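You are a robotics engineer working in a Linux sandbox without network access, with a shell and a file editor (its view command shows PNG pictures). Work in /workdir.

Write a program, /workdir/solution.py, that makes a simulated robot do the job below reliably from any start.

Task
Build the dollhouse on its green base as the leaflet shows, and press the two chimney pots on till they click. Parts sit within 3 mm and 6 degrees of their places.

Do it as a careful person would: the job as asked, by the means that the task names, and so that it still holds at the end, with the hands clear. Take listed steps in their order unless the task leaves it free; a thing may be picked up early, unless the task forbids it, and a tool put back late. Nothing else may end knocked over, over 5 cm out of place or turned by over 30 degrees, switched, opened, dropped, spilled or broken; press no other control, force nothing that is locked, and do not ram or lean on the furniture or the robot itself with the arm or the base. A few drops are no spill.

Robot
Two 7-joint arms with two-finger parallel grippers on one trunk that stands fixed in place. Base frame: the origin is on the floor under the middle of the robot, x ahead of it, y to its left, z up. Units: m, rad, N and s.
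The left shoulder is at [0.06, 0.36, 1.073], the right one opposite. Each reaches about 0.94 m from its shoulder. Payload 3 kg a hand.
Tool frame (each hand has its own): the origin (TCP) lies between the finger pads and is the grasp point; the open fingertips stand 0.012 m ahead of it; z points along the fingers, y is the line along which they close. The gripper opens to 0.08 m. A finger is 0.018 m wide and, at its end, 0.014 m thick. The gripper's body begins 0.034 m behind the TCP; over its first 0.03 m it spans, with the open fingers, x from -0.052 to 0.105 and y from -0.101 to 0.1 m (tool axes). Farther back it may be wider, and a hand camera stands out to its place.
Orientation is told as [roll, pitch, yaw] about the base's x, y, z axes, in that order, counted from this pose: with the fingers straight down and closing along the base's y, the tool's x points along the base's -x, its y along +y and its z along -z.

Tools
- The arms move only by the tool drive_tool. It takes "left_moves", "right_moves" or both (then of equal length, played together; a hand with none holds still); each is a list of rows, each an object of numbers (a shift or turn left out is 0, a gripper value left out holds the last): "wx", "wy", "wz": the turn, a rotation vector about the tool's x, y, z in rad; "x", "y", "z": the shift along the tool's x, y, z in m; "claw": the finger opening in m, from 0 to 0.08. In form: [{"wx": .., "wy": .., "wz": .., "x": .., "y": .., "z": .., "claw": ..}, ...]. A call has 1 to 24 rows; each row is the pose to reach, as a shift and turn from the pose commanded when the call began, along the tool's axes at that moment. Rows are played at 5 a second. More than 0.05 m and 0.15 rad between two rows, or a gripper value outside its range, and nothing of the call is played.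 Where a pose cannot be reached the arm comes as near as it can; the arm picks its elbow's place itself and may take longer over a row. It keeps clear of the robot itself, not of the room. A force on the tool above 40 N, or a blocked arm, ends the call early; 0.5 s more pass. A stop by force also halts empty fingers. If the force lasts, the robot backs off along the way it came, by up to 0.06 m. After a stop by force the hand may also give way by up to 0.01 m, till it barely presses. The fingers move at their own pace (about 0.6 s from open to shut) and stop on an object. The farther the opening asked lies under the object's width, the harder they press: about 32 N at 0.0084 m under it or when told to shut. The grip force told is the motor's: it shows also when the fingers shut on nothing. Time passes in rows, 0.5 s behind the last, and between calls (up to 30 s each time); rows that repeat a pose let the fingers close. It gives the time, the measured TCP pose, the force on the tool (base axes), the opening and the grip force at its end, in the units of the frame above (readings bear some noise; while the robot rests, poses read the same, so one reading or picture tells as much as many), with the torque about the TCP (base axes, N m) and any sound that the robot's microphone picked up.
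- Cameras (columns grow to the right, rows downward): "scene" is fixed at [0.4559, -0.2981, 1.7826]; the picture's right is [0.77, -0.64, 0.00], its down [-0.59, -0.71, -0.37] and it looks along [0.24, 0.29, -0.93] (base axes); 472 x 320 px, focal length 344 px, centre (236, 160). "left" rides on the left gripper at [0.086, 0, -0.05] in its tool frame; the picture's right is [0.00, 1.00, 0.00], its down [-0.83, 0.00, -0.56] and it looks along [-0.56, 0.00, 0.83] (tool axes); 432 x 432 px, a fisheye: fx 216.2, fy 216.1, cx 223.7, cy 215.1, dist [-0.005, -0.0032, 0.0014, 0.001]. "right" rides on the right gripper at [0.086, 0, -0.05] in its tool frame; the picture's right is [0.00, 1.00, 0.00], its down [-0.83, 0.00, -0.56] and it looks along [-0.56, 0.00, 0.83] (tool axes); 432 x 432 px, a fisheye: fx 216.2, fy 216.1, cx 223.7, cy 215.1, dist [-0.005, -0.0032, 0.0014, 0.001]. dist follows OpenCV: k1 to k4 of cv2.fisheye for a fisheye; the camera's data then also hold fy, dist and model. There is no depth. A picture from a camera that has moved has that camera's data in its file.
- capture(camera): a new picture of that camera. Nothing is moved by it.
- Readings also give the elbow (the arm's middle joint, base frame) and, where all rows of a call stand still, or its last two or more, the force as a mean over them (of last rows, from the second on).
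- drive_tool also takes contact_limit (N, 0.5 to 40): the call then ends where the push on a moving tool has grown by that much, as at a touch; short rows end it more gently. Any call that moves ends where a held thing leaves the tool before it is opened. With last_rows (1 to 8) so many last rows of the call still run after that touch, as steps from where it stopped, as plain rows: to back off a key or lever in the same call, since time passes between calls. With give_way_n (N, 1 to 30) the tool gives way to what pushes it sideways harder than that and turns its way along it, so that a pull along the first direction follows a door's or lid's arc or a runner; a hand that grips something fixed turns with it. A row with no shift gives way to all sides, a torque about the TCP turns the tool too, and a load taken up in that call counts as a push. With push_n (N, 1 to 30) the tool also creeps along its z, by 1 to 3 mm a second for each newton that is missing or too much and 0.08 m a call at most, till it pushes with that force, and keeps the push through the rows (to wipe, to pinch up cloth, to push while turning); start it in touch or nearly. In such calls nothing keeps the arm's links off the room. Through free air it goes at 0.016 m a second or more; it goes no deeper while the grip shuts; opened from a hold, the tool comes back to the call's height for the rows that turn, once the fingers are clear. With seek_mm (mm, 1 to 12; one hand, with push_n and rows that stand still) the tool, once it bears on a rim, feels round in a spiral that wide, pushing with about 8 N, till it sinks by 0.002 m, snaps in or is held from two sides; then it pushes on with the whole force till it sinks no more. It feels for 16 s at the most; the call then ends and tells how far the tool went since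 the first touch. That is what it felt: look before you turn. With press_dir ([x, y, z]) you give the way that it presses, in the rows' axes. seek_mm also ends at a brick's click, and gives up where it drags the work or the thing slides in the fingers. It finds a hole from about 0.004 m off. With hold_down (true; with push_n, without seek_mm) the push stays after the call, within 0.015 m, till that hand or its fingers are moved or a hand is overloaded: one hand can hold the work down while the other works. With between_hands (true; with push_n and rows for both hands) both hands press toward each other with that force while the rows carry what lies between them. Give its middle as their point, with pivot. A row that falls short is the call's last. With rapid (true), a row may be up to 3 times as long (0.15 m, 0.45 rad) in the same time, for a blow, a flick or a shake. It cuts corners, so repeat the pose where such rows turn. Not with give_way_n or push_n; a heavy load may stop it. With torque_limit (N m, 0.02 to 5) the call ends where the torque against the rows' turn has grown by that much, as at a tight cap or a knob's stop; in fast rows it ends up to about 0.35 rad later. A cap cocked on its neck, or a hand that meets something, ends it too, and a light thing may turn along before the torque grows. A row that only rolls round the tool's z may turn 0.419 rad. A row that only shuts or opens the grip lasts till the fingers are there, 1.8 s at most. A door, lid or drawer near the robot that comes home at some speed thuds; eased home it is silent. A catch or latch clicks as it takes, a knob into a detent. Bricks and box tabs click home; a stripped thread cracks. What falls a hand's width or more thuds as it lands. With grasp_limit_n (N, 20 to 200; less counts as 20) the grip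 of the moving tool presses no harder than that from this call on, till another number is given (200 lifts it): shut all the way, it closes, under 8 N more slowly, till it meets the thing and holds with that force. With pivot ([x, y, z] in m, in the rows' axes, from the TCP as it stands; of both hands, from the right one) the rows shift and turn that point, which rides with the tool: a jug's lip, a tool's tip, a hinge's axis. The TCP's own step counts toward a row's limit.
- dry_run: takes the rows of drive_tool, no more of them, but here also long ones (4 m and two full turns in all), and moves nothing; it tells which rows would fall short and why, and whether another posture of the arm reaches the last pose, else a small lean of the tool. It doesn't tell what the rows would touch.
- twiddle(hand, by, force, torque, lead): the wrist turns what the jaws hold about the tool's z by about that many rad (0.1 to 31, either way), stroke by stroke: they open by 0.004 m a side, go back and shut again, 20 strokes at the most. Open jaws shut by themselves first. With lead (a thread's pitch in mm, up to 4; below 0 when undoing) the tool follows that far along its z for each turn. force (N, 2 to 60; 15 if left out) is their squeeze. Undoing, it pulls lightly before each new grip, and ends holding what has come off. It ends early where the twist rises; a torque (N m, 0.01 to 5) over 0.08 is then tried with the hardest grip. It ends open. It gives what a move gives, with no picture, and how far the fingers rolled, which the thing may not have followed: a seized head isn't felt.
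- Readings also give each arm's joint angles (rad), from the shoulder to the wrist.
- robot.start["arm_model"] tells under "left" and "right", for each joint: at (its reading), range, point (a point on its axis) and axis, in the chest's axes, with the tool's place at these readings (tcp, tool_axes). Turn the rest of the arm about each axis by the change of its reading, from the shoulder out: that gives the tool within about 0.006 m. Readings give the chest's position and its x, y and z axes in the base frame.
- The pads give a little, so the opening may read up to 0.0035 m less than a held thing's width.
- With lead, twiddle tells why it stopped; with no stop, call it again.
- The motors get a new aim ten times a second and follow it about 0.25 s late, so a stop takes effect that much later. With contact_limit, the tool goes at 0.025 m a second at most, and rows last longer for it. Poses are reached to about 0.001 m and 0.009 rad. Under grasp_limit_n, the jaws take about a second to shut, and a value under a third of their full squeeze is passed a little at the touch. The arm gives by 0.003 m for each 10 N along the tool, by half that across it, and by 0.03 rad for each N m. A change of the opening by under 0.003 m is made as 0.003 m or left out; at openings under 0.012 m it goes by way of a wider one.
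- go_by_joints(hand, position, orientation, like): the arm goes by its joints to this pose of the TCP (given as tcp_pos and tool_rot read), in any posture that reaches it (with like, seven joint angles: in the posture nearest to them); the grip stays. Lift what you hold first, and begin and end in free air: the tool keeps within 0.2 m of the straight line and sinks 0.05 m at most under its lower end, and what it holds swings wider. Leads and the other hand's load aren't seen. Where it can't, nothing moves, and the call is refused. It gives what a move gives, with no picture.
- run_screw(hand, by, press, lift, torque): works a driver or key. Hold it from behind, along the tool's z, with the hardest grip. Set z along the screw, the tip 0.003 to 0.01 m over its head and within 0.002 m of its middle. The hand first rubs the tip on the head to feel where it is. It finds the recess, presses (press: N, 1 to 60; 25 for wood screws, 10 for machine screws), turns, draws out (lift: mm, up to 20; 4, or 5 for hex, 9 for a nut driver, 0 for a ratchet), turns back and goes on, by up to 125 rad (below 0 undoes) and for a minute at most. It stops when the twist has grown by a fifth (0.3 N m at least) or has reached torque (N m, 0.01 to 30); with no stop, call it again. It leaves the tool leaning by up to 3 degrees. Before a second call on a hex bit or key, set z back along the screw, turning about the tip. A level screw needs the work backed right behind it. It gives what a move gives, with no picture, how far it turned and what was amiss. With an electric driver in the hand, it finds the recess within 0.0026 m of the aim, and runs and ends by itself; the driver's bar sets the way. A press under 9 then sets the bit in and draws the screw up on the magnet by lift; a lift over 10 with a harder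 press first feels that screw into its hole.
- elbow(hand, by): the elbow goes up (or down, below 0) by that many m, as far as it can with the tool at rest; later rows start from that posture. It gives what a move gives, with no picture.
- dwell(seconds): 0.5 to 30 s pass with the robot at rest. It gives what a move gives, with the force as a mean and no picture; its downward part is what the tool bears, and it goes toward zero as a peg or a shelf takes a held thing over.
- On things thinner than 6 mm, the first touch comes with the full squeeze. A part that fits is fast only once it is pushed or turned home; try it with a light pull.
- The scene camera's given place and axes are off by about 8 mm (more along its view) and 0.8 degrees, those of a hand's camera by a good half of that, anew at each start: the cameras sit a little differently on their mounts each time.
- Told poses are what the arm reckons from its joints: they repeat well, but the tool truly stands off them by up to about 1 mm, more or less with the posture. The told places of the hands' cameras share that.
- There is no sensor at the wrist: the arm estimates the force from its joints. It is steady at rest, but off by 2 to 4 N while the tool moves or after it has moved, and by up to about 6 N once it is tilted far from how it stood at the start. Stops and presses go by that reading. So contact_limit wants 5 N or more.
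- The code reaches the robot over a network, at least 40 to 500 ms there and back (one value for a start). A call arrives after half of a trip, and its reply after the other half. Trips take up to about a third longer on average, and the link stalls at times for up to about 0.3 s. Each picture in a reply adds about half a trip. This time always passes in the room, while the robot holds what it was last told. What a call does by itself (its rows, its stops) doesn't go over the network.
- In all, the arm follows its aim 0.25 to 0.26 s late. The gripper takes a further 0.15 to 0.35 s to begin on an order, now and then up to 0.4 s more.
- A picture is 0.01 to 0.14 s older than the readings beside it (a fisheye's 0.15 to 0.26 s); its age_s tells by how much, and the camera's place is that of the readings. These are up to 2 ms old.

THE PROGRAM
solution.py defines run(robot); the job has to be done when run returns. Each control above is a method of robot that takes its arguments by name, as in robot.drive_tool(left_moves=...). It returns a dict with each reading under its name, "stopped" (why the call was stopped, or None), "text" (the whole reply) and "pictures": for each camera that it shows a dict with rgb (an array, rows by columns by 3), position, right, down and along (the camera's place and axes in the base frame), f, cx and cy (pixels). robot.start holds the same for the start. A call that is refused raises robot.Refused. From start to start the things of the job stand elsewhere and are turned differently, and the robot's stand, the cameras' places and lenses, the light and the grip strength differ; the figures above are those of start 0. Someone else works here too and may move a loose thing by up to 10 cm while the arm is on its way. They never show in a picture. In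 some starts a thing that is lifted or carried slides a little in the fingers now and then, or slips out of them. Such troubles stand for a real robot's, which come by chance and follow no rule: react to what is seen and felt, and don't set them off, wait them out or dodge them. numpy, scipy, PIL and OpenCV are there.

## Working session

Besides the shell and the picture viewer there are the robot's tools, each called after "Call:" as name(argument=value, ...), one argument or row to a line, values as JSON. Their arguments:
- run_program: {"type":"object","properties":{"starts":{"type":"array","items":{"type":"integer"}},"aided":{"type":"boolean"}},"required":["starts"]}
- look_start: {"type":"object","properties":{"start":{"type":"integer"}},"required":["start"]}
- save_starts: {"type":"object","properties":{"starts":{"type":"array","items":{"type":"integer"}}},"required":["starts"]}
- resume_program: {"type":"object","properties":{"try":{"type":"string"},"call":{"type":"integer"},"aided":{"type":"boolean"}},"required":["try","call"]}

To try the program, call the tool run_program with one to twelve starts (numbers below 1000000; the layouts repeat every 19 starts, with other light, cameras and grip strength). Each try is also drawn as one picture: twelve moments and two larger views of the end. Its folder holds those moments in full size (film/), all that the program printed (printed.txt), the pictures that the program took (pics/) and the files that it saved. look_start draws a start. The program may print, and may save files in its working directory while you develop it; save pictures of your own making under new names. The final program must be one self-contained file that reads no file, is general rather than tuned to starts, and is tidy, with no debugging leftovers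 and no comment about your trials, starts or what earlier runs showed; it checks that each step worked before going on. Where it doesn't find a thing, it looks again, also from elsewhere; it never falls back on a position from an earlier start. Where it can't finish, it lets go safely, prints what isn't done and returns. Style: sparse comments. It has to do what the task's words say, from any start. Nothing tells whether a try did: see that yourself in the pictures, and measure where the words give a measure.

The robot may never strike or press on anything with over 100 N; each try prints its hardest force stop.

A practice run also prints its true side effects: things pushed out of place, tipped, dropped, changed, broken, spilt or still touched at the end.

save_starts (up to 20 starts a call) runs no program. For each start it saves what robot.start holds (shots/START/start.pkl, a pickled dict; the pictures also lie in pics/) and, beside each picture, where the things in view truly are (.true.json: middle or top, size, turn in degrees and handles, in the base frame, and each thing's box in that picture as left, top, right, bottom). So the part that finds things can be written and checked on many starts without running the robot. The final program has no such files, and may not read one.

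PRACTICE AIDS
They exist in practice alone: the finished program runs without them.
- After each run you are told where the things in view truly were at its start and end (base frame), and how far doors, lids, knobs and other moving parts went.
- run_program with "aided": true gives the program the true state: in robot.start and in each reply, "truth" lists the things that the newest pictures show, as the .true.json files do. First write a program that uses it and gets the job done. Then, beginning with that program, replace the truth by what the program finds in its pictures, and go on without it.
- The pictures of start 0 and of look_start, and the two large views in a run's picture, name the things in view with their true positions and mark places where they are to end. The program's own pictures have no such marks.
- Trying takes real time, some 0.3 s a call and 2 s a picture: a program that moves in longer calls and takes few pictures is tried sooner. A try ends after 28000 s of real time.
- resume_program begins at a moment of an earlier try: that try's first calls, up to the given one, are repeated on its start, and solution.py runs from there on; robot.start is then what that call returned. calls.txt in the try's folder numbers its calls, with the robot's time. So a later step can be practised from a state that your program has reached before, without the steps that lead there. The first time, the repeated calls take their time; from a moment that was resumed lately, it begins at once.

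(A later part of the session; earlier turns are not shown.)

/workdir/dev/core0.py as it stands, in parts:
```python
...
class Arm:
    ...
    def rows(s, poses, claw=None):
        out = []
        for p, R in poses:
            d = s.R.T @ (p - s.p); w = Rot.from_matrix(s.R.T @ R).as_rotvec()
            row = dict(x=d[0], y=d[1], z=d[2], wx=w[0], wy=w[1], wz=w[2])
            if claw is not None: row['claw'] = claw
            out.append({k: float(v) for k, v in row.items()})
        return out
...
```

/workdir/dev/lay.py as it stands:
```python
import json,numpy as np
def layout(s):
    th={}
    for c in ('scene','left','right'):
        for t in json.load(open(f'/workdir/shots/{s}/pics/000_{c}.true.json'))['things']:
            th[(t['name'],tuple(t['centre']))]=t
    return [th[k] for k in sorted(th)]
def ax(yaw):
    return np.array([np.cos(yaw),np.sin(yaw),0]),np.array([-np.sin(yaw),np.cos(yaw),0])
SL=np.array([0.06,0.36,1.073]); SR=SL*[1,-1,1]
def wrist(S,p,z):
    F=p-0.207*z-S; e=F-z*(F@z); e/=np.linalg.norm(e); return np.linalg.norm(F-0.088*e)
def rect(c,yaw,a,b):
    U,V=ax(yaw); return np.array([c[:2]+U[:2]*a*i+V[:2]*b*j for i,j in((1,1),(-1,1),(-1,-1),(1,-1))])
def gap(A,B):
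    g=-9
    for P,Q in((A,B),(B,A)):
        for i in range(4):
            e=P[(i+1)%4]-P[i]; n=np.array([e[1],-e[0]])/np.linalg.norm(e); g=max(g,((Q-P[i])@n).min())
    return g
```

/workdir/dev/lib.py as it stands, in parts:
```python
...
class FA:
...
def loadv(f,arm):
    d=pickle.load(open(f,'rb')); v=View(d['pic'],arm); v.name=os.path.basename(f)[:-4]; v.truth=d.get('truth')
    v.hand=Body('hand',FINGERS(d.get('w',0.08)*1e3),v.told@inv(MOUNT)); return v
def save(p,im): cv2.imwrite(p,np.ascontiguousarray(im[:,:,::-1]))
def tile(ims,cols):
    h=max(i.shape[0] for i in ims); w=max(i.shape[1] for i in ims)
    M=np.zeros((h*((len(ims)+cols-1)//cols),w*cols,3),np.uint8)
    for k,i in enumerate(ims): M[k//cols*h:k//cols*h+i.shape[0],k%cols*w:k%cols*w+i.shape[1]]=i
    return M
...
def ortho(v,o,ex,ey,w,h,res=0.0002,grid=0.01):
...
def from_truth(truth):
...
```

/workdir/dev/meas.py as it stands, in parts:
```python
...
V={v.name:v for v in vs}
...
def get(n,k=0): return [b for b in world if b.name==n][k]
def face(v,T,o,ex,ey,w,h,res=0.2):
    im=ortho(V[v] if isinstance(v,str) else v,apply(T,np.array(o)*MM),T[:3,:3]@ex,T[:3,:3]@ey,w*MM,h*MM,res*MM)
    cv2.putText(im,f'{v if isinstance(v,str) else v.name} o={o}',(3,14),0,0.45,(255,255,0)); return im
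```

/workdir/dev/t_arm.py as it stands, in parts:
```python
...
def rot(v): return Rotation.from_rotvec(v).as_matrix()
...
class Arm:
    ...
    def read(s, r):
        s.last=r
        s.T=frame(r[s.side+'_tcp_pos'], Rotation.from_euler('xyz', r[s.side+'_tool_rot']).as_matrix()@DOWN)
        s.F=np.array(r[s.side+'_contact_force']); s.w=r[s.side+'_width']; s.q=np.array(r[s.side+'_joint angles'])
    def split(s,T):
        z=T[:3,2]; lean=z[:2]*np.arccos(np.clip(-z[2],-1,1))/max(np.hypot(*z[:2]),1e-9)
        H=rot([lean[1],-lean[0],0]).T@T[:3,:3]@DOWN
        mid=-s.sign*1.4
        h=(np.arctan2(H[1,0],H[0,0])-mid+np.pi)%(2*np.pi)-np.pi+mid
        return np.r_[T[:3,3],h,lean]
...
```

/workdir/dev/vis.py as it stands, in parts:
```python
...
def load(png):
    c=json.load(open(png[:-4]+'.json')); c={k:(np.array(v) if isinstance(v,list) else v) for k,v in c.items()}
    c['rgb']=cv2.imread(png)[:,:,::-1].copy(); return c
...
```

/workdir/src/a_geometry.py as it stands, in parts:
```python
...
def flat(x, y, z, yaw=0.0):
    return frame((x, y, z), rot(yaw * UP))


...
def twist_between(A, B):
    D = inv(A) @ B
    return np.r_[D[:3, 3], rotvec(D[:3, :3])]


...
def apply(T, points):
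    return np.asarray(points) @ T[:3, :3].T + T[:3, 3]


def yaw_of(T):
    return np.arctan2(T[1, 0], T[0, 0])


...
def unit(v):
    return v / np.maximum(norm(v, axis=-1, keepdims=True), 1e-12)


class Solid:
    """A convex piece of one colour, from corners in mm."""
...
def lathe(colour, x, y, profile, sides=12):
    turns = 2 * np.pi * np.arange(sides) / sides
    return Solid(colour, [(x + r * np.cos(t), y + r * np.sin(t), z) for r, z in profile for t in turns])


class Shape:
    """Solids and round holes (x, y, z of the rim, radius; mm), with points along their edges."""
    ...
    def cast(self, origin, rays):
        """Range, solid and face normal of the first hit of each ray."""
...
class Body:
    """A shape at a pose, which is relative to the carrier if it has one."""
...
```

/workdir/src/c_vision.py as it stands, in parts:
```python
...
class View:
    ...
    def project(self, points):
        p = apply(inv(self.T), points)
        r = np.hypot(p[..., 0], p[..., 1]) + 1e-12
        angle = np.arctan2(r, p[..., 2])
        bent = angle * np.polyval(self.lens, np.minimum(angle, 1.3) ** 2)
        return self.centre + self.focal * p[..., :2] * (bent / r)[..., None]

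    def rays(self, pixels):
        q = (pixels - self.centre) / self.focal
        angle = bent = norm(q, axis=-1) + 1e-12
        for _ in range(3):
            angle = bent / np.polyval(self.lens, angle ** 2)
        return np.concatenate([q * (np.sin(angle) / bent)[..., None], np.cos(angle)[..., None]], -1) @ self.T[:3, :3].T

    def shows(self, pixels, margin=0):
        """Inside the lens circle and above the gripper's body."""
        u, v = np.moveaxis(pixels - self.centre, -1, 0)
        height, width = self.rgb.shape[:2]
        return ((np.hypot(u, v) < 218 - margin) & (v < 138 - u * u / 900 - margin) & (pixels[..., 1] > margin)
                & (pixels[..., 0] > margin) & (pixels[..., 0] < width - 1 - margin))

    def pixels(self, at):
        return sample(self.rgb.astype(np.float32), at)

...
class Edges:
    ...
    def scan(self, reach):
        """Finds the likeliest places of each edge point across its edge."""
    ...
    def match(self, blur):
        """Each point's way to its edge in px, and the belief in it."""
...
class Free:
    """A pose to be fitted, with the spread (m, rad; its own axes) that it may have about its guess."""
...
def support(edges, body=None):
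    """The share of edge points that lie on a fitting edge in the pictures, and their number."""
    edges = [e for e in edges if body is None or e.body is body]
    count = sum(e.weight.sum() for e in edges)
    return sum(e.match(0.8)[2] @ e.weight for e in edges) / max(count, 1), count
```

View /workdir/v/a.png

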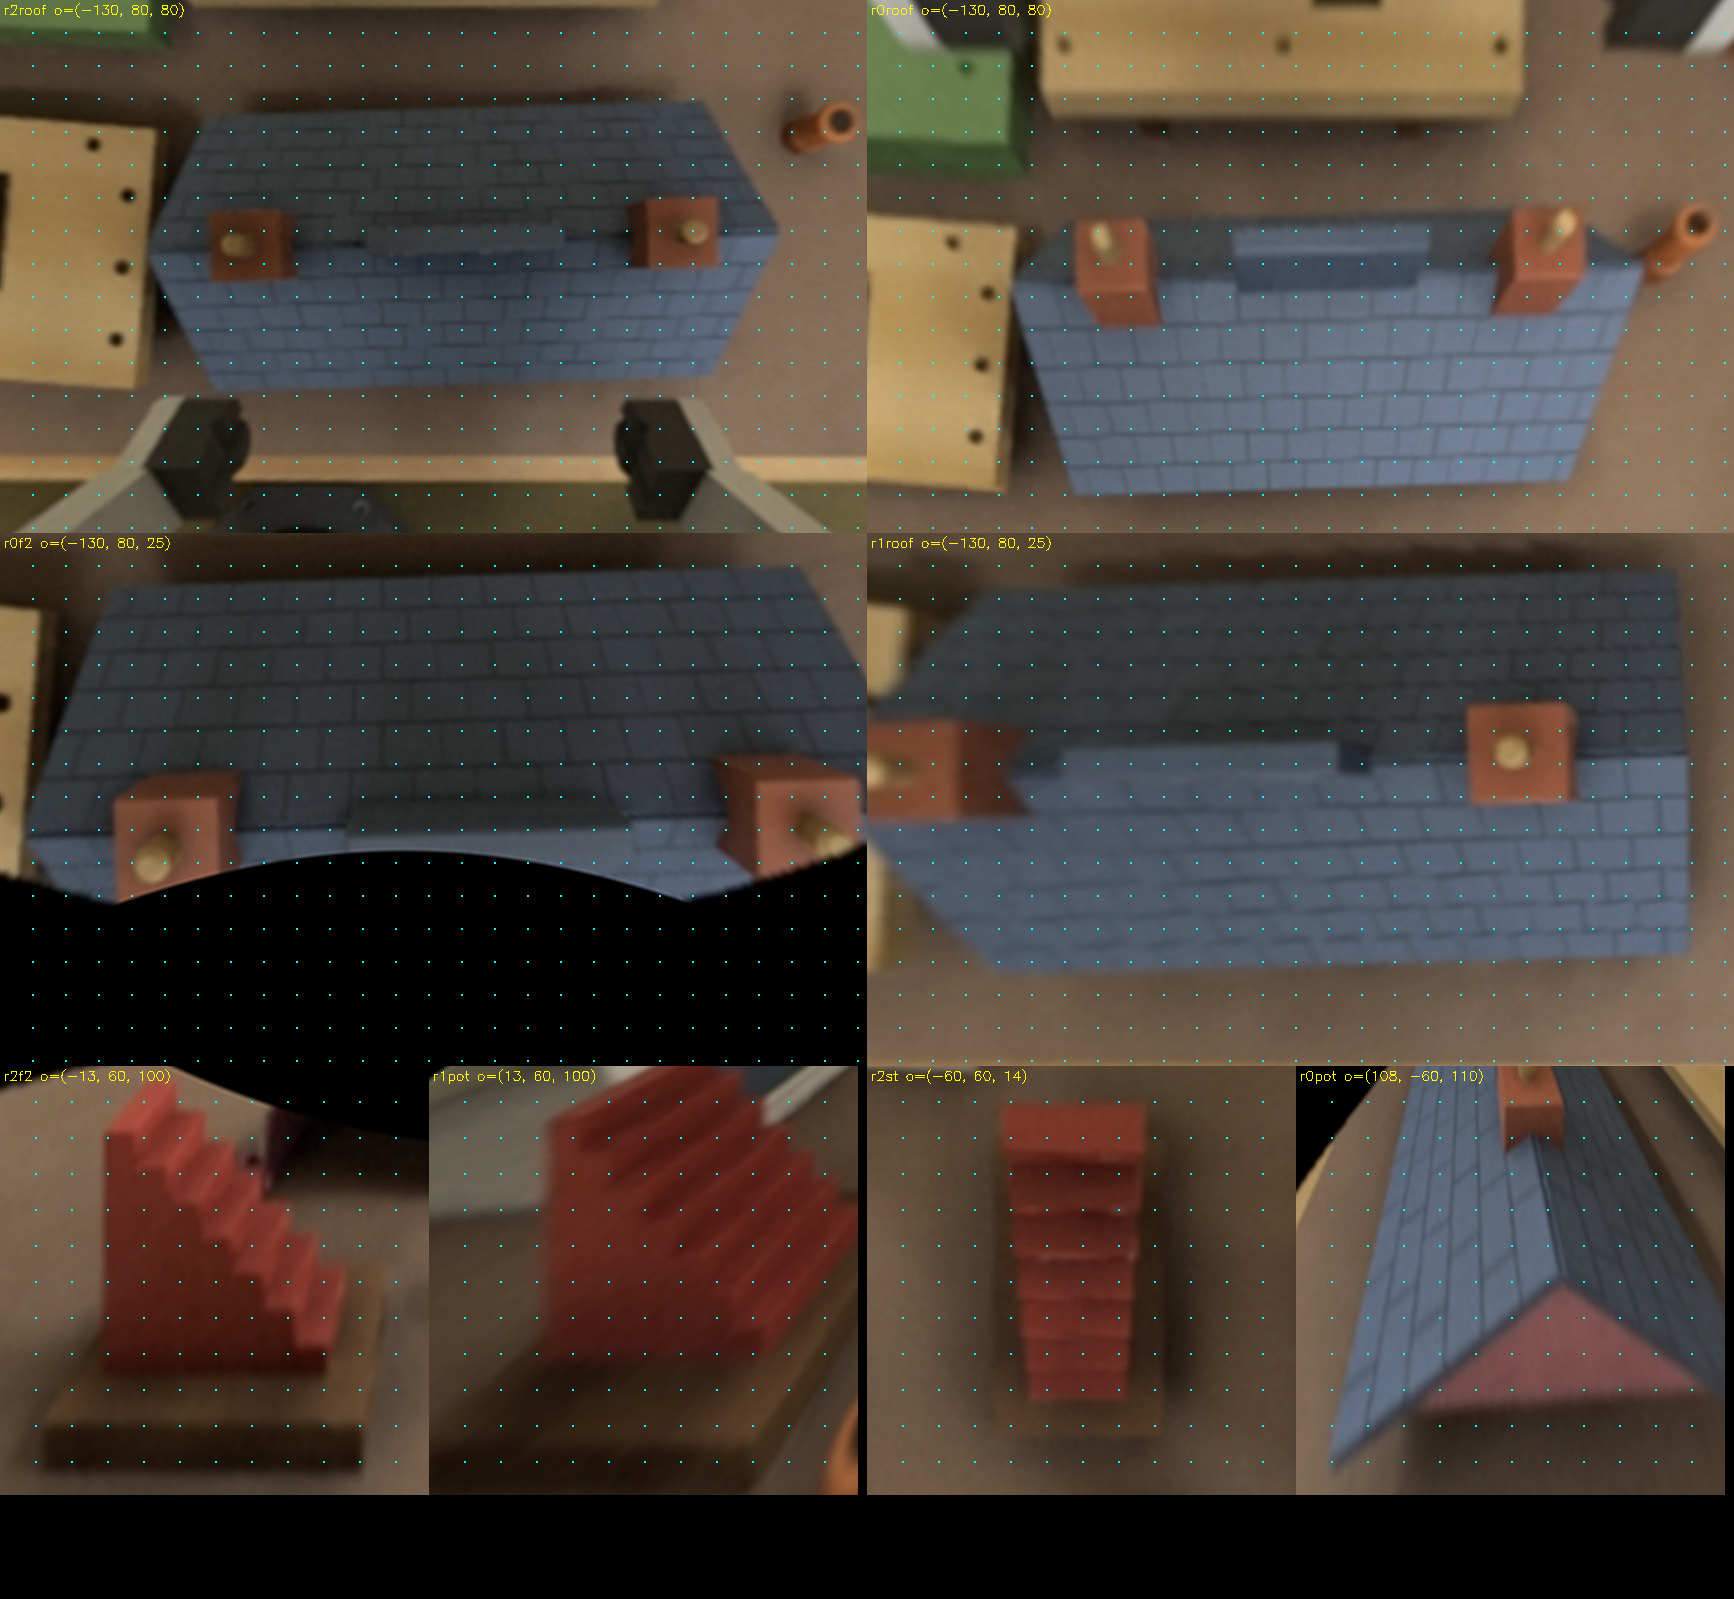

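```bash
cd /workdir/dev; cat > m4.py <<'E'
from meas import *
I=flat(0.65,-0.27,0.72,-np.pi/2)
pan={1:('r2roof',0,0,80),2:('r0roof',867,0,80),3:('r0f2',0,533,25),4:('r1roof',867,533,25)}
def tri(obs):
    A=np.zeros((3,3));b=np.zeros(3)
    for k,u,v in obs:
        n,u0,v0,z=pan[k]; P=apply(I,np.array([-130+(u-u0)*.3,80-(v-v0)*.3,z])*MM); e=V[n].T[:3,3]; d=unit(P-e); M=np.eye(3)-np.outer(d,d); A+=M;b+=M@e
    return apply(inv(I),np.linalg.solve(A,b))*1e3
pts=dict(rl=[(1,149,256),(2,1013,286),(3,26,842)],rr=[(1,779,229),(2,1643,265),(4,1688,757)],fl=[(1,216,391),(2,1075,496),(4,997,972)],fr=[(1,710,376),(2,1571,481),(4,1688,953)],
bl=[(1,205,117),(3,110,588),(4,985,592)],br=[(1,703,101),(3,805,567),(4,1678,569)],cfl=[(1,649,267),(2,1514,279),(4,1471,803)],cbr=[(1,718,197),(2,1585,209),(4,1568,702)],
peg=[(1,696,231),(2,1567,221),(4,1510,752)],crest=[(1,566,249),(2,1429,249),(4,1339,776)],lpeg=[(1,231,244),(2,1099,233),(3,152,866)],ro=[(1,840,122),(2,1698,222)])
Q={k:tri(o) for k,o in pts.items()}
c=(Q['fl']+Q['fr']+Q['bl']+Q['br'])/4; d=Q['fr']+Q['br']-Q['fl']-Q['bl']; y=np.arctan2(d[1],d[0]); print(c,y)
for k,q in Q.items(): print(k,rot(-y*UP)@(q-[c[0],c[1],0]))
print(apply(I,Q['ro']*MM)*1e3,apply(I,c*MM)*1e3)
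ims=[]
for n in ('r0pot','r0st','r1pot','r2pot','r2roof','r2f2'):
    v=V[n]; P=apply(I,Q['ro']*MM)-[0,0,0.012]; z=unit(P-v.T[:3,3]); x=unit(np.cross(z,UP)); yy=np.cross(z,x)
    ims.append(ortho(v,P-.02*x-.02*yy,x,yy,.04,.04,.00014,0.005)); print(n,np.degrees(np.arccos(-z[2])))
save('../v/a.png',tile(ims,6))
E
python m4.py
```

```text
[ 8.92  8.44 21.29] 0.0296803681264471
rl [-103.56   -1.38   66.07]
rr [105.8   -0.01  64.88]
fl [-105.42  -58.46   21.04]
fr [106.   -58.58  21.54]
bl [-106.62   58.46   20.56]
br [106.04  58.58  22.01]
cfl [ 57.38 -10.46  75.35]
cbr [79.7  10.84 75.27]
peg [68.38 -0.17 83.73]
crest [30.34 -3.95 79.66]
lpeg [-67.66   0.33  83.87]
ro [160.77  47.01  25.32]
[ 710.2  -438.23  745.32] [ 658.44 -278.92  741.29]
r0pot 23.00667532286127
r0st 19.592903625211918
r1pot 37.84963616951012
r2pot 13.335978377409237
r2roof 40.16083532355961
r2f2 47.10011835661004
```

View /workdir/v/a.png

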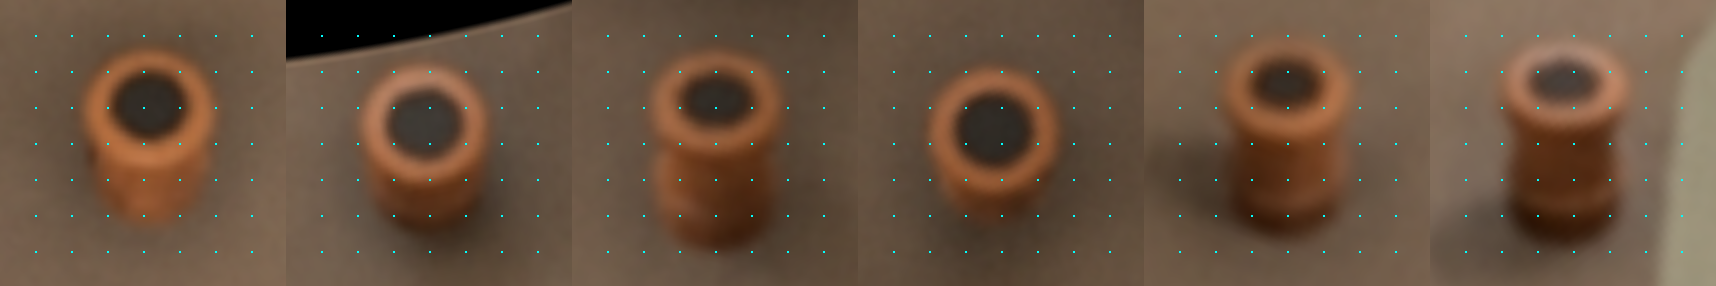

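```bash
cd /workdir; cat > src/b_parts.py <<'E'
# ---------------------------------------------------------------- the parts, in mm
# x runs along the house's width, y toward its back; z = 0 is the face that a part rests on.

NAMES = ('other', 'green', 'wood', 'yellow', 'blue', 'pink', 'white', 'red', 'slate', 'orange', 'brown')
COLOUR = {name: k for k, name in enumerate(NAMES)}
SIDES = (-1, 1)


def peg(x, y, z, length):
    return lathe('wood', x, y, [(2.7, z), (2.7, z + length - np.sign(length) * 2.5), (1.4, z + length)], 10)


def prism(colour, half_length, outline):
    return Solid(colour, [(s * half_length, y, z) for s in SIDES for y, z in outline])


def long_wall(left_sill, right_sill):
    spans = [(-95, -66.5, 70), (-66.5, -29.5, left_sill), (-29.5, 29.5, 70), (29.5, 66.5, right_sill), (66.5, 95, 70)]
    return Shape([box('pink', (a, b), (-4, 4), (0, top)) for a, b, top in spans]
                 + [peg(-75, 0, 0, -8), peg(75, 0, 0, -8), peg(0, 0, 70, 7)])


def short_wall(colour, spans):
    return Shape([box(colour, (-4, 4), (a, b), (low, 70)) for a, b, low in spans]
                 + [peg(0, -30, 0, -8), peg(0, 30, 0, -8), peg(0, 0, 70, 7)])


def insert(height):
    return Shape([box('white', (-22, 22), (4.7 * s, 7.5 * s), (-4, height)) for s in SIDES]
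                 + [box('white', (-18, 18), (-4.7, 4.7), (0, height))])


WALL_HOLES = [(x, y) for x in (-91, 0, 91) for y in (-34, 26)] + [(-75, 46), (75, 46)]
TOP_HOLES = [(-91, -4), (0, -4), (91, -4), (0, 46)]
BASE = Shape([box('green', (-110, 110), (-65, 65), (0, 18))],
             [(x, y, 18, 3.1) for x, y in WALL_HOLES + [(27, -22), (27, 14)]])
FLOOR = Shape([box('wood', (-100, 13), (-54, 54), (0, 9)), box('wood', (42, 100), (-54, 54), (0, 9)),
               box('wood', (13, 42), (-54, -17), (0, 9)), box('wood', (13, 42), (31.5, 54), (0, 9))],
              [(x, y, 9, 3.1) for x, y in WALL_HOLES + TOP_HOLES])
DOOR_WALL, WINDOW_WALL = long_wall(10, 30), long_wall(30, 30)
SIDE_WALL = short_wall('yellow', [(-45, 45, 0)])
INNER_WALL = short_wall('blue', [(-45, -15, 0), (-15, 15, 50), (15, 45, 0)])
WINDOW, DOOR = insert(40), insert(60)
STAIRS = Shape([box('red', (-13, 13), (9 * k - 31.5, 9 * k - 22.5), (0, 9.86 * (k + 1))) for k in range(7)]
               + [peg(0, -18, 0, -8), peg(0, 18, 0, -8)])
ROOF = Shape([prism('slate', 106, [(0, 47.5), (58.5 * s, 3.3), (56.5 * s, 0.7), (0, 43.4)]) for s in SIDES]
             + [prism('pink', 100, [(-54, 0), (54, 0), (0, 41)]), box('slate', (-30, 30), (-4, 4), (40, 62))]
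             + [box('orange', (57 * s, 79 * s), (-11, 11), (35, 57.3)) for s in SIDES]
             + [peg(68 * s, 0, 57.3, 10) for s in SIDES])
POT = Shape([lathe('orange', 0, 0, [(8, 0), (8, 21)], 20), lathe('orange', 0, 0, [(8.5, 21), (8.5, 25)], 20)],
            [(0, 0, 25, 5)])


E
cat >> dev/lib.py <<'E'
def planes_report(E,shape,free_bodies):
    """LSQ for plane offsets (tied when coplanar), per-body pose and a brightness bias"""
    key=lambda n,p:(tuple(np.round(n,2)+0.0),round(float(n@p)*1e3,1))
    idx={};rows=[];rhs=[];W=[]
    bs=[b for b in free_bodies if b.shape is shape]
    for e in E:
        if e.body.shape is not shape: continue
        px,gap,bel=e.match(1.2); T=e.body.T
        pull=np.column_stack([((e.view.project(e.points+1e-5*a)-px)*e.across).sum(1) for a in np.eye(3)])/1e-5@T[:3,:3]*1e-3
        con=np.tanh((e.view.pixels(px-2*e.across).sum(1)-e.view.pixels(px+2*e.across).sum(1))/150)
        for i,k in enumerate(e.index):
            r={'bias':con[i]}; p=shape.points[k]
            if shape.is_hole[k]:
                c=np.round((p+shape.face_b[k]*(0.005 if shape is POT else 0.0031))*1e3)
                r[('hx',c[0],c[1])]=pull[i,0]; r[('hy',c[0],c[1])]=pull[i,1]; r['hr']=-pull[i]@shape.face_b[k]; r[key(UP,p)]=pull[i,2]
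            else:
                M=inv(np.array([shape.face_a[k],shape.face_b[k],shape.tangents[k]]))
                rnd=len(shape.solids[shape.owner[k]].planes)>12
                for j,n in enumerate((shape.face_a[k],shape.face_b[k])):
                    kk=key(n,p) if not rnd or abs(n[2])>.99 else ('round',int(shape.owner[k]),round(n[2],1)+0.)
                    r[kk]=r.get(kk,0)+pull[i]@M[:,j]
            b=bs.index(e.body)
            r[('p',b,0)]=pull[i,0]; r[('p',b,1)]=pull[i,1]; r[('p',b,2)]=np.cross(p,pull[i])[2]*10
            rows.append({idx.setdefault(a,len(idx)):x for a,x in r.items()}); rhs.append(gap[i]); W.append(bel[i]*e.weight[i])
    A=np.zeros((len(rows),len(idx)))
    for i,r in enumerate(rows): A[i,list(r)]=list(r.values())
    W=np.array(W); H=A.T@(A*W[:,None])+np.diag([0.01 if k[0]=='p' else 0.5 for k in idx]); x=np.linalg.solve(H,A.T@(W*np.array(rhs))); n=(A!=0).T@W
    out=[]
    for k,i in sorted(idx.items(),key=str):
        if k[0]=='p' or n[i]<8: continue
        if isinstance(k[0],tuple):
            a=int(np.argmax(np.abs(k[0])))
            if abs(k[0][a])>.99: out.append('%s%s %.1f>%.1f'%('+-'[int(k[0][a]<0)],'xyz'[a],k[1]*k[0][a],(k[1]+x[i])*k[0][a]))
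            else: out.append('%s %.1f%+.1f'%([float(q) for q in k[0]],k[1],x[i]))
        else: out.append('%s %+.2f'%(k if isinstance(k,str) else ' '.join(str(q) for q in k),x[i]))
    return '; '.join(out)
E
cd dev; cat > m5.py <<'E'
from meas import *
world+=[Body('roof',ROOF,flat(.65844,-.27892,.738,-np.pi/2+.0297)),Body('pot',POT,flat(.7102,-.43823,.72))]
from lay import layout
for b,n in zip(world,from_truth(layout(0))): b.T=flat(b.T[0,3],b.T[1,3],n.T[2,3],yaw_of(b.T))
seen=[b for b in world if b.name!='house base']
free=[Free(b,[.002,.002,.0001,.0005,.0005,.02]) for b in seen]
E=fit(vs,free,world,(3,1.5,1),calibrate=True)
print(L.mount_error*1e3,R.mount_error*1e3)
pickle.dump((L.mount_error,R.mount_error,{v.name:v.error for v in vs},[b.T for b in world]),open(run+'/ba.pk','wb'))
for e in E: e.scan(4)
for n in 'FLOOR DOOR_WALL WINDOW_WALL SIDE_WALL INNER_WALL WINDOW DOOR STAIRS ROOF POT'.split(): print(n,planes_report(E,globals()[n],seen))
d=get('door wall').T
for b in world:
    if b.name in('window wall','toy door','toy window'): print(b.name,twist_between(d,b.T)*1e3)
d=get('side wall').T
ims=[face('l2w',get('inner wall',1).T,(-4,60,90),(0,-1,0),(0,0,-1),120,110,0.3),face('l0w',get('inner wall',0).T,(4,60,90),(0,-1,0),(0,0,-1),120,110,0.3),face('l0w',d,(-40,70,0),(1,0,0),(0,-1,0),270,140,0.4),
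face('l0lw',get('door wall').T,(-170,100,0),(1,0,0),(0,-1,0),330,200,0.5),face('l1w',get('door wall').T,(-170,100,0),(1,0,0),(0,-1,0),330,200,0.5),face('l2w',d,(-40,70,0),(1,0,0),(0,-1,0),270,140,0.4)]
save('../v/a.png',tile(ims,3))
E
python m5.py
```

```text
[-1.01  1.76 -4.1  -4.91  1.53  4.68] [4.2  3.31 0.14 0.08 5.37 0.97]
FLOOR bias +0.14; hr -0.17; hx -75.0 46.0 +0.23; hx -91.0 -34.0 +0.15; hx -91.0 -4.0 +0.17; hx -91.0 26.0 +0.25; hx 0.0 -34.0 -0.00; hx 0.0 -4.0 +0.02; hx 0.0 26.0 -0.01; hx 0.0 46.0 +0.07; hx 75.0 46.0 -0.12; hx 91.0 -34.0 -0.22; hx 91.0 -4.0 -0.21; hx 91.0 26.0 -0.21; hy -75.0 46.0 -0.08; hy -91.0 -34.0 +0.07; hy -91.0 -4.0 -0.02; hy -91.0 26.0 -0.01; hy 0.0 -34.0 +0.13; hy 0.0 -4.0 +0.04; hy 0.0 26.0 -0.05; hy 0.0 46.0 -0.11; hy 75.0 46.0 -0.11; hy 91.0 -34.0 +0.13; hy 91.0 -4.0 +0.05; hy 91.0 26.0 -0.08; -x 13.0>13.3; -x 42.0>41.9; -x -100.0>-99.9; -y 31.5>31.9; -y -54.0>-53.8; -z -0.0>0.0; +z 9.0>9.0; +y -17.0>-17.7; +y 54.0>54.0; +x 100.0>99.8; +x 13.0>12.3; +x 42.0>42.4
DOOR_WALL bias +0.18; round 6 -0.4 -0.39; round 7 0.0 -0.02; round 7 0.4 +0.38; -x 66.5>66.5; -x -29.5>-29.4; -x -66.5>-66.3; -x -95.0>-95.0; -y -4.0>-3.8; -z 70.0>69.9; -z -0.0>0.6; -z -8.0>-8.0; +z 10.0>9.8; +z 30.0>29.9; +z 70.0>70.0; +z 77.0>77.1; +y 4.0>4.1; +x -66.5>-66.4; +x 29.5>29.7; +x 66.5>66.2; +x 95.0>94.8
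WINDOW_WALL bias +0.15; round 7 0.0 +0.11; round 7 0.4 +0.07; -x 66.5>66.7; -x -29.5>-29.5; -x -95.0>-94.9; -y -4.0>-4.2; -z 70.0>69.9; -z -0.0>0.8; +z 30.0>30.0; +z 70.0>70.0; +z 77.0>76.5; +y 4.0>3.5; +x -66.5>-66.5; +x 29.5>29.6; +x 95.0>94.9
SIDE_WALL bias +0.03; round 3 0.0 +0.05; round 3 0.4 +0.25; -x -4.0>-4.1; -y -45.0>-45.0; -z 70.0>69.8; -z -0.0>-0.0; +z 70.0>70.0; +z 77.0>77.4; +y 45.0>45.0; +x 4.0>3.9
INNER_WALL bias +0.14; round 5 0.0 +0.12; round 5 0.4 +0.26; -x -4.0>-3.9; -y 15.0>14.2; -y -45.0>-44.6; -z 50.0>50.1; -z 70.0>70.3; -z -0.0>0.3; +z 70.0>70.0; +z 77.0>77.3; +y -15.0>-13.6; +y 45.0>45.1; +x 4.0>3.9
WINDOW bias +0.22; -x -18.0>-17.6; -x -22.0>-21.6; -y 4.7>4.8; -y -7.5>-7.6; -z -0.0>-0.1; -z -4.0>-4.7; +z 40.0>39.6; +y -4.7>-5.1; +y 4.7>5.8; +y 7.5>7.2; +x 18.0>17.5; +x 22.0>21.7
DOOR bias -0.24; -x -18.0>-18.1; -x -22.0>-21.9; -y 4.7>4.9; -y -7.5>-7.3; -z -4.0>-4.7; +z 60.0>59.8; +y -4.7>-5.1; +y 4.7>5.0; +y 7.5>7.4; +x 18.0>17.9; +x 22.0>22.0
STAIRS bias +0.23; -x -13.0>-13.1; -y 13.5>13.1; -y 22.5>22.6; -y 4.5>5.0; -y -13.5>-13.6; -y -22.5>-22.9; -y -31.5>-31.5; -y -4.5>-4.4; -z -0.0>-0.4; +z 19.7>19.5; +z 29.6>30.0; +z 39.4>40.0; +z 49.3>48.6; +z 59.2>59.2; +z 69.0>68.6; +z 9.9>9.4; +y -13.5>-13.0; +y -22.5>-22.0; +y -4.5>-4.5; +y 13.5>13.1; +y 22.5>22.5; +y 31.5>31.5; +y 4.5>4.1; +x 13.0>13.1
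ROOF bias +0.07; round 6 0.0 +0.26; round 6 0.4 +0.09; round 7 0.0 +0.08; round 7 0.4 +0.13; -x 57.0>57.1; -x -100.0>-100.0; -x -106.0>-105.7; -x -30.0>-29.7; -x -79.0>-78.9; [0.0, -0.6, -0.8] -34.6-0.5; [0.0, -0.6, 0.8] 37.9-0.1; [0.0, -0.79, -0.61] 44.4+0.1; -y -0.0>0.0; -y -11.0>-10.7; -y -4.0>-3.8; -z 57.3>57.3; -z -0.0>0.2; +z 57.3>57.4; +z 62.0>61.9; +z 67.3>67.5; [0.0, 0.6, -0.8] -34.6-0.8; [0.0, 0.6, 0.8] 37.9+0.0; [0.0, 0.79, -0.61] 44.4+0.4; +y 0.0>-0.1; +y 11.0>11.0; +y 4.0>3.8; +x -57.0>-57.0; +x 100.0>99.9; +x 106.0>106.0; +x 30.0>29.9; +x 79.0>78.9
POT bias +0.05; hr +0.10; hx 0.0 0.0 +0.14; hy 0.0 0.0 +0.10; round 0 0.0 +0.02; round 1 0.0 -0.31; -z 21.0>22.2; -z -0.0>0.1; +z 25.0>24.5
toy door [101.66 -63.53  -6.09  -0.45  -0.03  -1.05]
toy window [ 34.01 -63.28  -6.13  -0.53   0.    -4.77]
toy window [-34.01 -63.27  -6.12  -0.53   0.    -2.18]
toy window [ -1.05  50.5   -6.12  -0.52   0.01 -27.73]
window wall [-0.11 50.02 -0.1  -0.11  0.03 -0.26]
```

View /workdir/v/a.png

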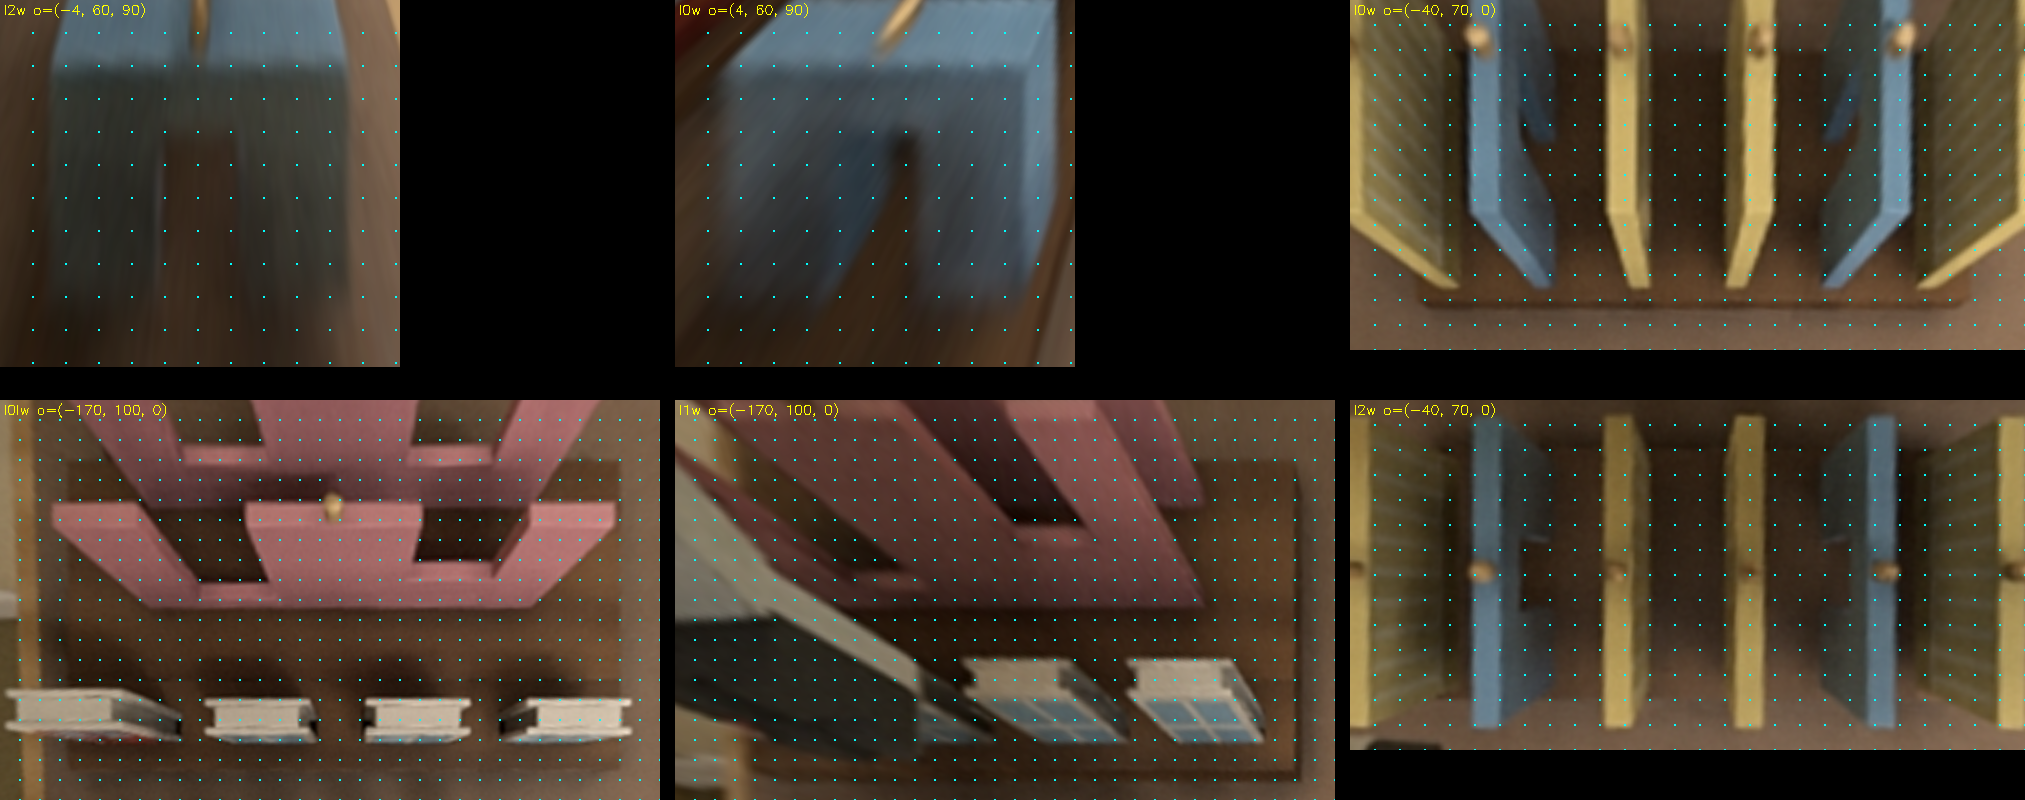

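```bash
cd /workdir/dev; cat > m6.py <<'E'
from meas import *
world+=[Body('roof',ROOF,flat(.65844,-.27892,.738,-np.pi/2+.0297)),Body('pot',POT,flat(.7102,-.43823,.72))]
for b,n in zip(world,from_truth(layout(0))):
    if 'toy' in b.name or 'stair' in b.name: b.T=n.T
seen=[b for b in world if b.name!='house base']
free=[Free(b,[.002,.002,.0001,.0005,.0005,.02]) for b in seen]
E=fit(vs,free,world,(4,2,1.5,1),calibrate=True)
pickle.dump((L.mount_error,R.mount_error,{v.name:v.error for v in vs},[b.T for b in world]),open(run+'/ba.pk','wb'))
for e in E: e.scan(4)
for n in 'WINDOW DOOR STAIRS'.split(): print(n,planes_report(E,globals()[n],seen))
d=get('door wall').T
for b in world:
    if b.name in('window wall','toy door','toy window'): print(b.name,twist_between(d,b.T)*1e3,support(E,b))
E
python m6.py; cat > m7.py <<'E'
from lay import *
for s in range(19):
    l=layout(s); g=lambda n:[t for t in l if t['name']==n]
    f=sorted(g('house floor'),key=lambda t:t['centre'][0]); sw=g('inner wall'); 
    p=lambda t:'(%.3f %.3f %4.0f)'%(*t['centre'][:2],t['yaw'])
    c=np.mean([t['centre'] for t in sw],0)
    print(s,'b',p(g('house base')[0]),'f',*map(p,f),'dw',p(g('door wall')[0]),'sr (%.3f %.3f %3.0f)'%(c[0],c[1],sw[0]['yaw']),len(sw),'st',*map(p,g('staircase')))
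E
python m7.py
```

```text
WINDOW bias +0.37; -x -18.0>-17.4; -x -22.0>-21.6; -y 4.7>5.0; -y -7.5>-7.4; -z -0.0>-0.1; -z -4.0>-4.7; +z 40.0>39.5; +y -4.7>-5.3; +y 4.7>5.8; +y 7.5>7.1; +x 18.0>17.4; +x 22.0>21.5
DOOR bias +0.31; -x -18.0>-17.7; -x -22.0>-21.6; -y 4.7>4.8; -y -7.5>-7.5; -z -4.0>-4.9; +z 60.0>59.5; +y -4.7>-5.0; +y 4.7>5.7; +y 7.5>7.1; +x 18.0>17.4; +x 22.0>21.9
STAIRS bias +0.28; -x -13.0>-12.9; -y 13.5>14.0; -y 22.5>22.3; -y 4.5>4.3; -y -13.5>-13.7; -y -22.5>-22.7; -y -31.5>-31.3; -y -4.5>-4.6; -z -0.0>0.3; +z 19.7>19.8; +z 29.6>29.7; +z 39.4>39.4; +z 49.3>49.5; +z 59.2>58.7; +z 69.0>68.9; +z 9.9>9.1; +y -13.5>-13.5; +y -22.5>-22.2; +y -4.5>-4.7; +y 13.5>13.7; +y 22.5>22.6; +y 31.5>31.2; +y 4.5>4.4; +x 13.0>12.9
toy door [-102.01  -63.34   -6.12   -1.04    0.05   -0.72] (np.float64(0.7509436863862767), np.float64(465.9449477346932))
toy window [101.87 -63.32  -6.13  -1.01   0.04  -0.26] (np.float64(0.6890181540279217), np.float64(562.1707601486323))
toy window [ 34.02 -63.28  -6.15  -1.01   0.02  -4.68] (np.float64(0.73629916748126), np.float64(511.79398787951334))
toy window [-34.   -63.27  -6.14  -1.01   0.02  -2.25] (np.float64(0.7624698849129067), np.float64(461.98315310448595))
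window wall [-0.09 50.05 -0.16 -0.13  0.04 -0.28] (np.float64(0.831954530040274), np.float64(1388.7929654349812))
0 b (0.821 -0.037  -92) f (0.660 -0.050  -95) (0.817 -0.265  -90) dw (0.845 0.292  -92) sr (0.644 0.304   4) 2 st (0.894 -0.455  -87)
1 b (0.813 -0.012  -87) f (0.625 -0.004  -96) (0.830 -0.262  -87) dw (0.825 0.273  -86) sr (0.624 0.335   3) 2 st (0.891 -0.451 -126)
2 b (0.815 -0.023  -94) f (0.625 0.030 -102) (0.821 -0.259  -86) dw (0.835 0.303  -93) sr (0.645 0.309  14) 2 st (0.849 -0.452  -90)
3 b (0.804 -0.037  -91) f (0.618 -0.015  -97) (0.823 -0.272  -89) dw (0.845 0.289  -90) sr (0.649 0.242  12) 2 st (0.837 -0.437  -90)
4 b (0.840 -0.014  -93) f (0.646 0.021  -94) (0.833 -0.258  -92) dw (0.845 0.294  -72) sr (0.637 0.298  -3) 2 st (0.946 -0.457 -126)
5 b (0.809 0.001  -93) f (0.647 -0.026  -80) (0.829 -0.264  -98) dw (0.878 0.273  -92) sr (0.669 0.282 -16) 2 st (0.839 -0.427  -81)
6 b (0.828 -0.022  -96) f (0.645 -0.002 -100) (0.826 -0.273  -90) dw (0.839 0.283  -96) sr (0.637 0.272   1) 2 st (0.845 -0.430  -98)
7 b (0.814 -0.003  -99) f (0.630 0.041  -89) (0.813 -0.239  -90) dw (0.849 0.293  -89) sr (0.650 0.316  16) 2 st (0.855 -0.400  -89)
8 b (0.812 -0.003  -93) f (0.652 0.003  -81) (0.830 -0.259  -95) dw (0.839 0.310  -89) sr (0.625 0.251  -1) 2 st (0.840 -0.410  -99)
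9 b (0.849 -0.018  -92) f (0.628 0.042  -79) (0.832 -0.250  -89) dw (0.838 0.287 -101) sr (0.633 0.334  -4) 2 st (0.883 -0.455  -66)
10 b (0.819 -0.011  -80) f (0.624 -0.034  -96) (0.852 -0.248  -89) dw (0.832 0.278  -87) sr (0.621 0.309   0) 2 st (0.857 -0.408  -77)
11 b (0.839 -0.026  -81) f (0.650 0.001  -96) (0.830 -0.278  -91) dw (0.820 0.289  -90) sr (0.645 0.320   9) 2 st (0.844 -0.451  -92)
12 b (0.835 -0.024  -92) f (0.663 0.008  -91) (0.819 -0.270 -102) dw (0.819 0.284  -88) sr (0.636 0.285   4) 2 st (0.860 -0.435 -101)
13 b (0.820 -0.013  -89) f (0.648 0.016  -95) (0.779 -0.273  -85) dw (0.862 0.289  -86) sr (0.621 0.274   4) 2 st (0.847 -0.428  -94)
14 b (0.835 -0.022  -81) f (0.644 0.089  -93) (0.846 -0.264  -80) dw (0.852 0.280  -78) sr (0.641 0.329 -11) 2 st (0.860 -0.437  -98)
15 b (0.806 -0.026  -83) f (0.634 -0.029  -88) (0.834 -0.270  -87) dw (0.862 0.302  -92) sr (0.663 0.314  25) 2 st (0.865 -0.420  -82)
16 b (0.828 0.007  -92) f (0.683 -0.036  -90) (0.811 -0.262  -98) dw (0.835 0.292  -96) sr (0.647 0.292   0) 2 st (0.880 -0.465  -80)
17 b (0.813 -0.033  -86) f (0.633 0.066  -70) (0.814 -0.270  -93) dw (0.840 0.301  -90) sr (0.638 0.323  -4) 2 st (0.842 -0.424 -103)
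18 b (0.822 -0.020  -77) f (0.645 -0.018  -79) (0.835 -0.265  -84) dw (0.855 0.285  -74) sr (0.637 0.330  -4) 2 st (0.835 -0.459  -82)
```

```bash
cd /workdir; python - <<'E'
s=open('src/b_parts.py').read()
s=s.replace("(4.7 * s, 7.5 * s)","(5 * s, 7.5 * s)").replace("(-18, 18), (-4.7, 4.7)","(-17.6, 17.6), (-5, 5)")
s=s.replace("[(-45, -15, 0), (-15, 15, 50), (15, 45, 0)]","[(-45, -13, 0), (-13, 13, 50), (13, 45, 0)]")
s=s.replace("(-100, 13)","(-100, 12.3)").replace("(42, 100)","(42, 100)").replace("(13, 42), (-54, -17)","(12.3, 42), (-54, -17.7)").replace("(13, 42), (31.5, 54)","(12.3, 42), (31.8, 54)")
s=s.replace("(8, 21)], 20), lathe('orange', 0, 0, [(8.5, 21), (8.5, 25)], 20)],\n            [(0, 0, 25, 5)])","(8, 22)], 20), lathe('orange', 0, 0, [(8.3, 22), (8.3, 24.5)], 20)],\n            [(0, 0, 24.5, 5.1)])")
s=s.rstrip()+'''
LONG_RACK = Shape([box('brown', (-140, 140), (-85, 69), (-14, 0))])
SHORT_RACK = Shape([box('brown', (-109, 109), (-52, 52), (-14, 0))])
STAIR_HOLDER = Shape([box('brown', (-23, 23), (-43, 43), (-14, 0))])


'''
open('src/b_parts.py','w').write(s)
E
cd dev; cat > lab.py <<'E'
from lib import *
from lay import layout
X=[];Y=[]
def feats(v):
    im=np.log(cv2.GaussianBlur(v.rgb.astype(np.float32),(0,0),0.8)+5); return np.dstack([im[...,0]-im[...,1],im[...,2]-im[...,1],im[...,1]])
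def racks(world):
    g=lambda n:[b for b in world if b.name==n]
    iw=g('inner wall'); T=iw[0].T.copy(); T[:3,3]=(iw[0].T[:3,3]+iw[1].T[:3,3])/2
    return [Body('lr',LONG_RACK,g('door wall')[0].T),Body('sr',SHORT_RACK,T),Body('h',STAIR_HOLDER,g('staircase')[0].T)]
def label(vs,world,full):
    g=np.stack(np.meshgrid(np.arange(0,432,2),np.arange(0,432,2)),-1).astype(float); out={}
    for v in vs:
        r=v.rays(g.reshape(-1,2)); reach,which,solid,col,n=v.cast(r,world); e=v.T[:3,3]; P=e+r*((0.72-e[2])/r[:,2])[:,None]
        tab=(which<0)&(r[:,2]<0)&(P[:,0]>0.58)&(P[:,0]<0.93)&(P[:,1]<0.42)&(P[:,1]>(-0.1 if not full else -0.4))
        if not full: tab&=(P[:,1]>0.1)|(P[:,0]>0.73); col[(which>=0)&((e+r*np.nan_to_num(reach,posinf=0)[:,None])[:,1]<-0.1)&(col!=COLOUR['wood'])&(col!=COLOUR['red'])]=0
        col[(col==COLOUR['white'])&(abs(n[:,2])<0.5)&((np.abs(n[:,0])>0.7))]=0
        col=np.where(tab,len(NAMES),col).reshape(216,216).astype(np.uint8); col[~v.shows(g,5)]=0
        ok=(cv2.erode(col,np.ones((3,3)))==cv2.dilate(col,np.ones((3,3))))&(col>0)
        out.setdefault(id(v.arm),[]).append((feats(v)[::2,::2][ok],col[ok]))
    for k,l in out.items():
        x=np.vstack([a for a,b in l]); y=np.concatenate([b for a,b in l]); ref=np.median(x[y==1],0); print(ref,end=' ')
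        X.append(x-ref+[-0.18,-0.51,4.75]); Y.append(y)
    print()
for run in sorted(glob.glob('../runs/01[12]_*')):
    L,R=FA(),FA(); vs=[loadv(f,L if os.path.basename(f)[0] in 'Ll' else R) for f in sorted(glob.glob(run+'/[LR][0-9].pkl'))]
    world=from_truth(layout(int(run.split('start')[1])%19))
    seen=[b for b in world if b.name in('house base','house floor','door wall','window wall','side wall','inner wall','staircase')]
    E=fit(vs,[Free(b,[.001,.001,.0003,.002,.002,.02]) for b in seen],world,(8,4,2),calibrate=True)
    label(vs,world+racks(world),False)
from meas import *
Ts=pickle.load(open(run+'/ba.pk','rb'))[3]
world+=[Body('roof',ROOF,Ts[-2]),Body('pot',POT,Ts[-1])]
b=get('house base'); vs=[v for v in vs]
import itertools
# the base moved in this run: keep the views from before it did
good=[v for v in vs if v.name in('r0f1','r0base','r0f2','r0roof','r0pot','r0st')]
label(good,world+racks(world),True)
pickle.dump((np.vstack(X),np.concatenate(Y)),open('lab.pk','wb'))
X=np.vstack(X);Y=np.concatenate(Y)
for k in range(1,len(NAMES)+1):
    x=X[Y==k]; print((NAMES+('table',))[k],len(x),np.median(x,0),np.percentile(x,5,0),np.percentile(x,95,0))
E
time python lab.py
```

```text
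[-0.17 -0.52  4.82] [-0.21 -0.5   4.77] 
[-0.1  -0.51  4.77] [-0.19 -0.5   4.75] 
[-0.13 -0.52  4.79] [-0.21 -0.47  4.68] 
[-0.17 -0.49  4.84] [-0.21 -0.48  4.73] 
[-0.18 -0.54  4.81] [-0.16 -0.54  4.83] 
[-0.21 -0.46  4.93] [-0.21 -0.49  4.69] 
[-0.21 -0.49  4.79] [-0.21 -0.5   4.79] 
[-0.2  -0.49  4.84] 
green 140643 [-0.18 -0.51  4.75] [-0.2  -0.54  4.54] [-0.15 -0.48  4.89]
wood 219713 [ 0.2  -0.42  4.95] [ 0.18 -0.49  4.72] [ 0.24 -0.34  5.14]
yellow 43007 [ 0.13 -0.43  4.74] [ 0.1  -0.59  4.15] [ 0.2  -0.33  5.18]
blue 15357 [-0.16  0.08  4.36] [-0.23 -0.12  3.91] [-0.01  0.13  4.98]
pink 32901 [ 0.43 -0.03  4.38] [ 0.4  -0.12  3.83] [0.49 0.   4.7 ]
white 6036 [ 0.08 -0.12  5.1 ] [ 0.06 -0.23  4.25] [ 0.12 -0.1   5.27]
red 8233 [ 0.89 -0.24  3.77] [ 0.8  -0.43  3.35] [ 0.98 -0.19  4.02]
slate 13066 [-0.06  0.07  4.21] [-0.1  -0.02  3.81] [-0.02  0.13  4.76]
orange 798 [ 0.52 -0.35  4.24] [ 0.32 -0.58  3.75] [ 0.58 -0.21  4.52]
brown 107176 [ 0.35 -0.38  3.91] [ 0.23 -0.5   3.34] [ 0.44 -0.23  4.29]
table 224512 [ 0.22 -0.24  4.39] [ 0.19 -0.33  3.86] [ 0.26 -0.21  4.68]
real	1m4.376s
user	1m36.:00s
sys	0m1.510s
```

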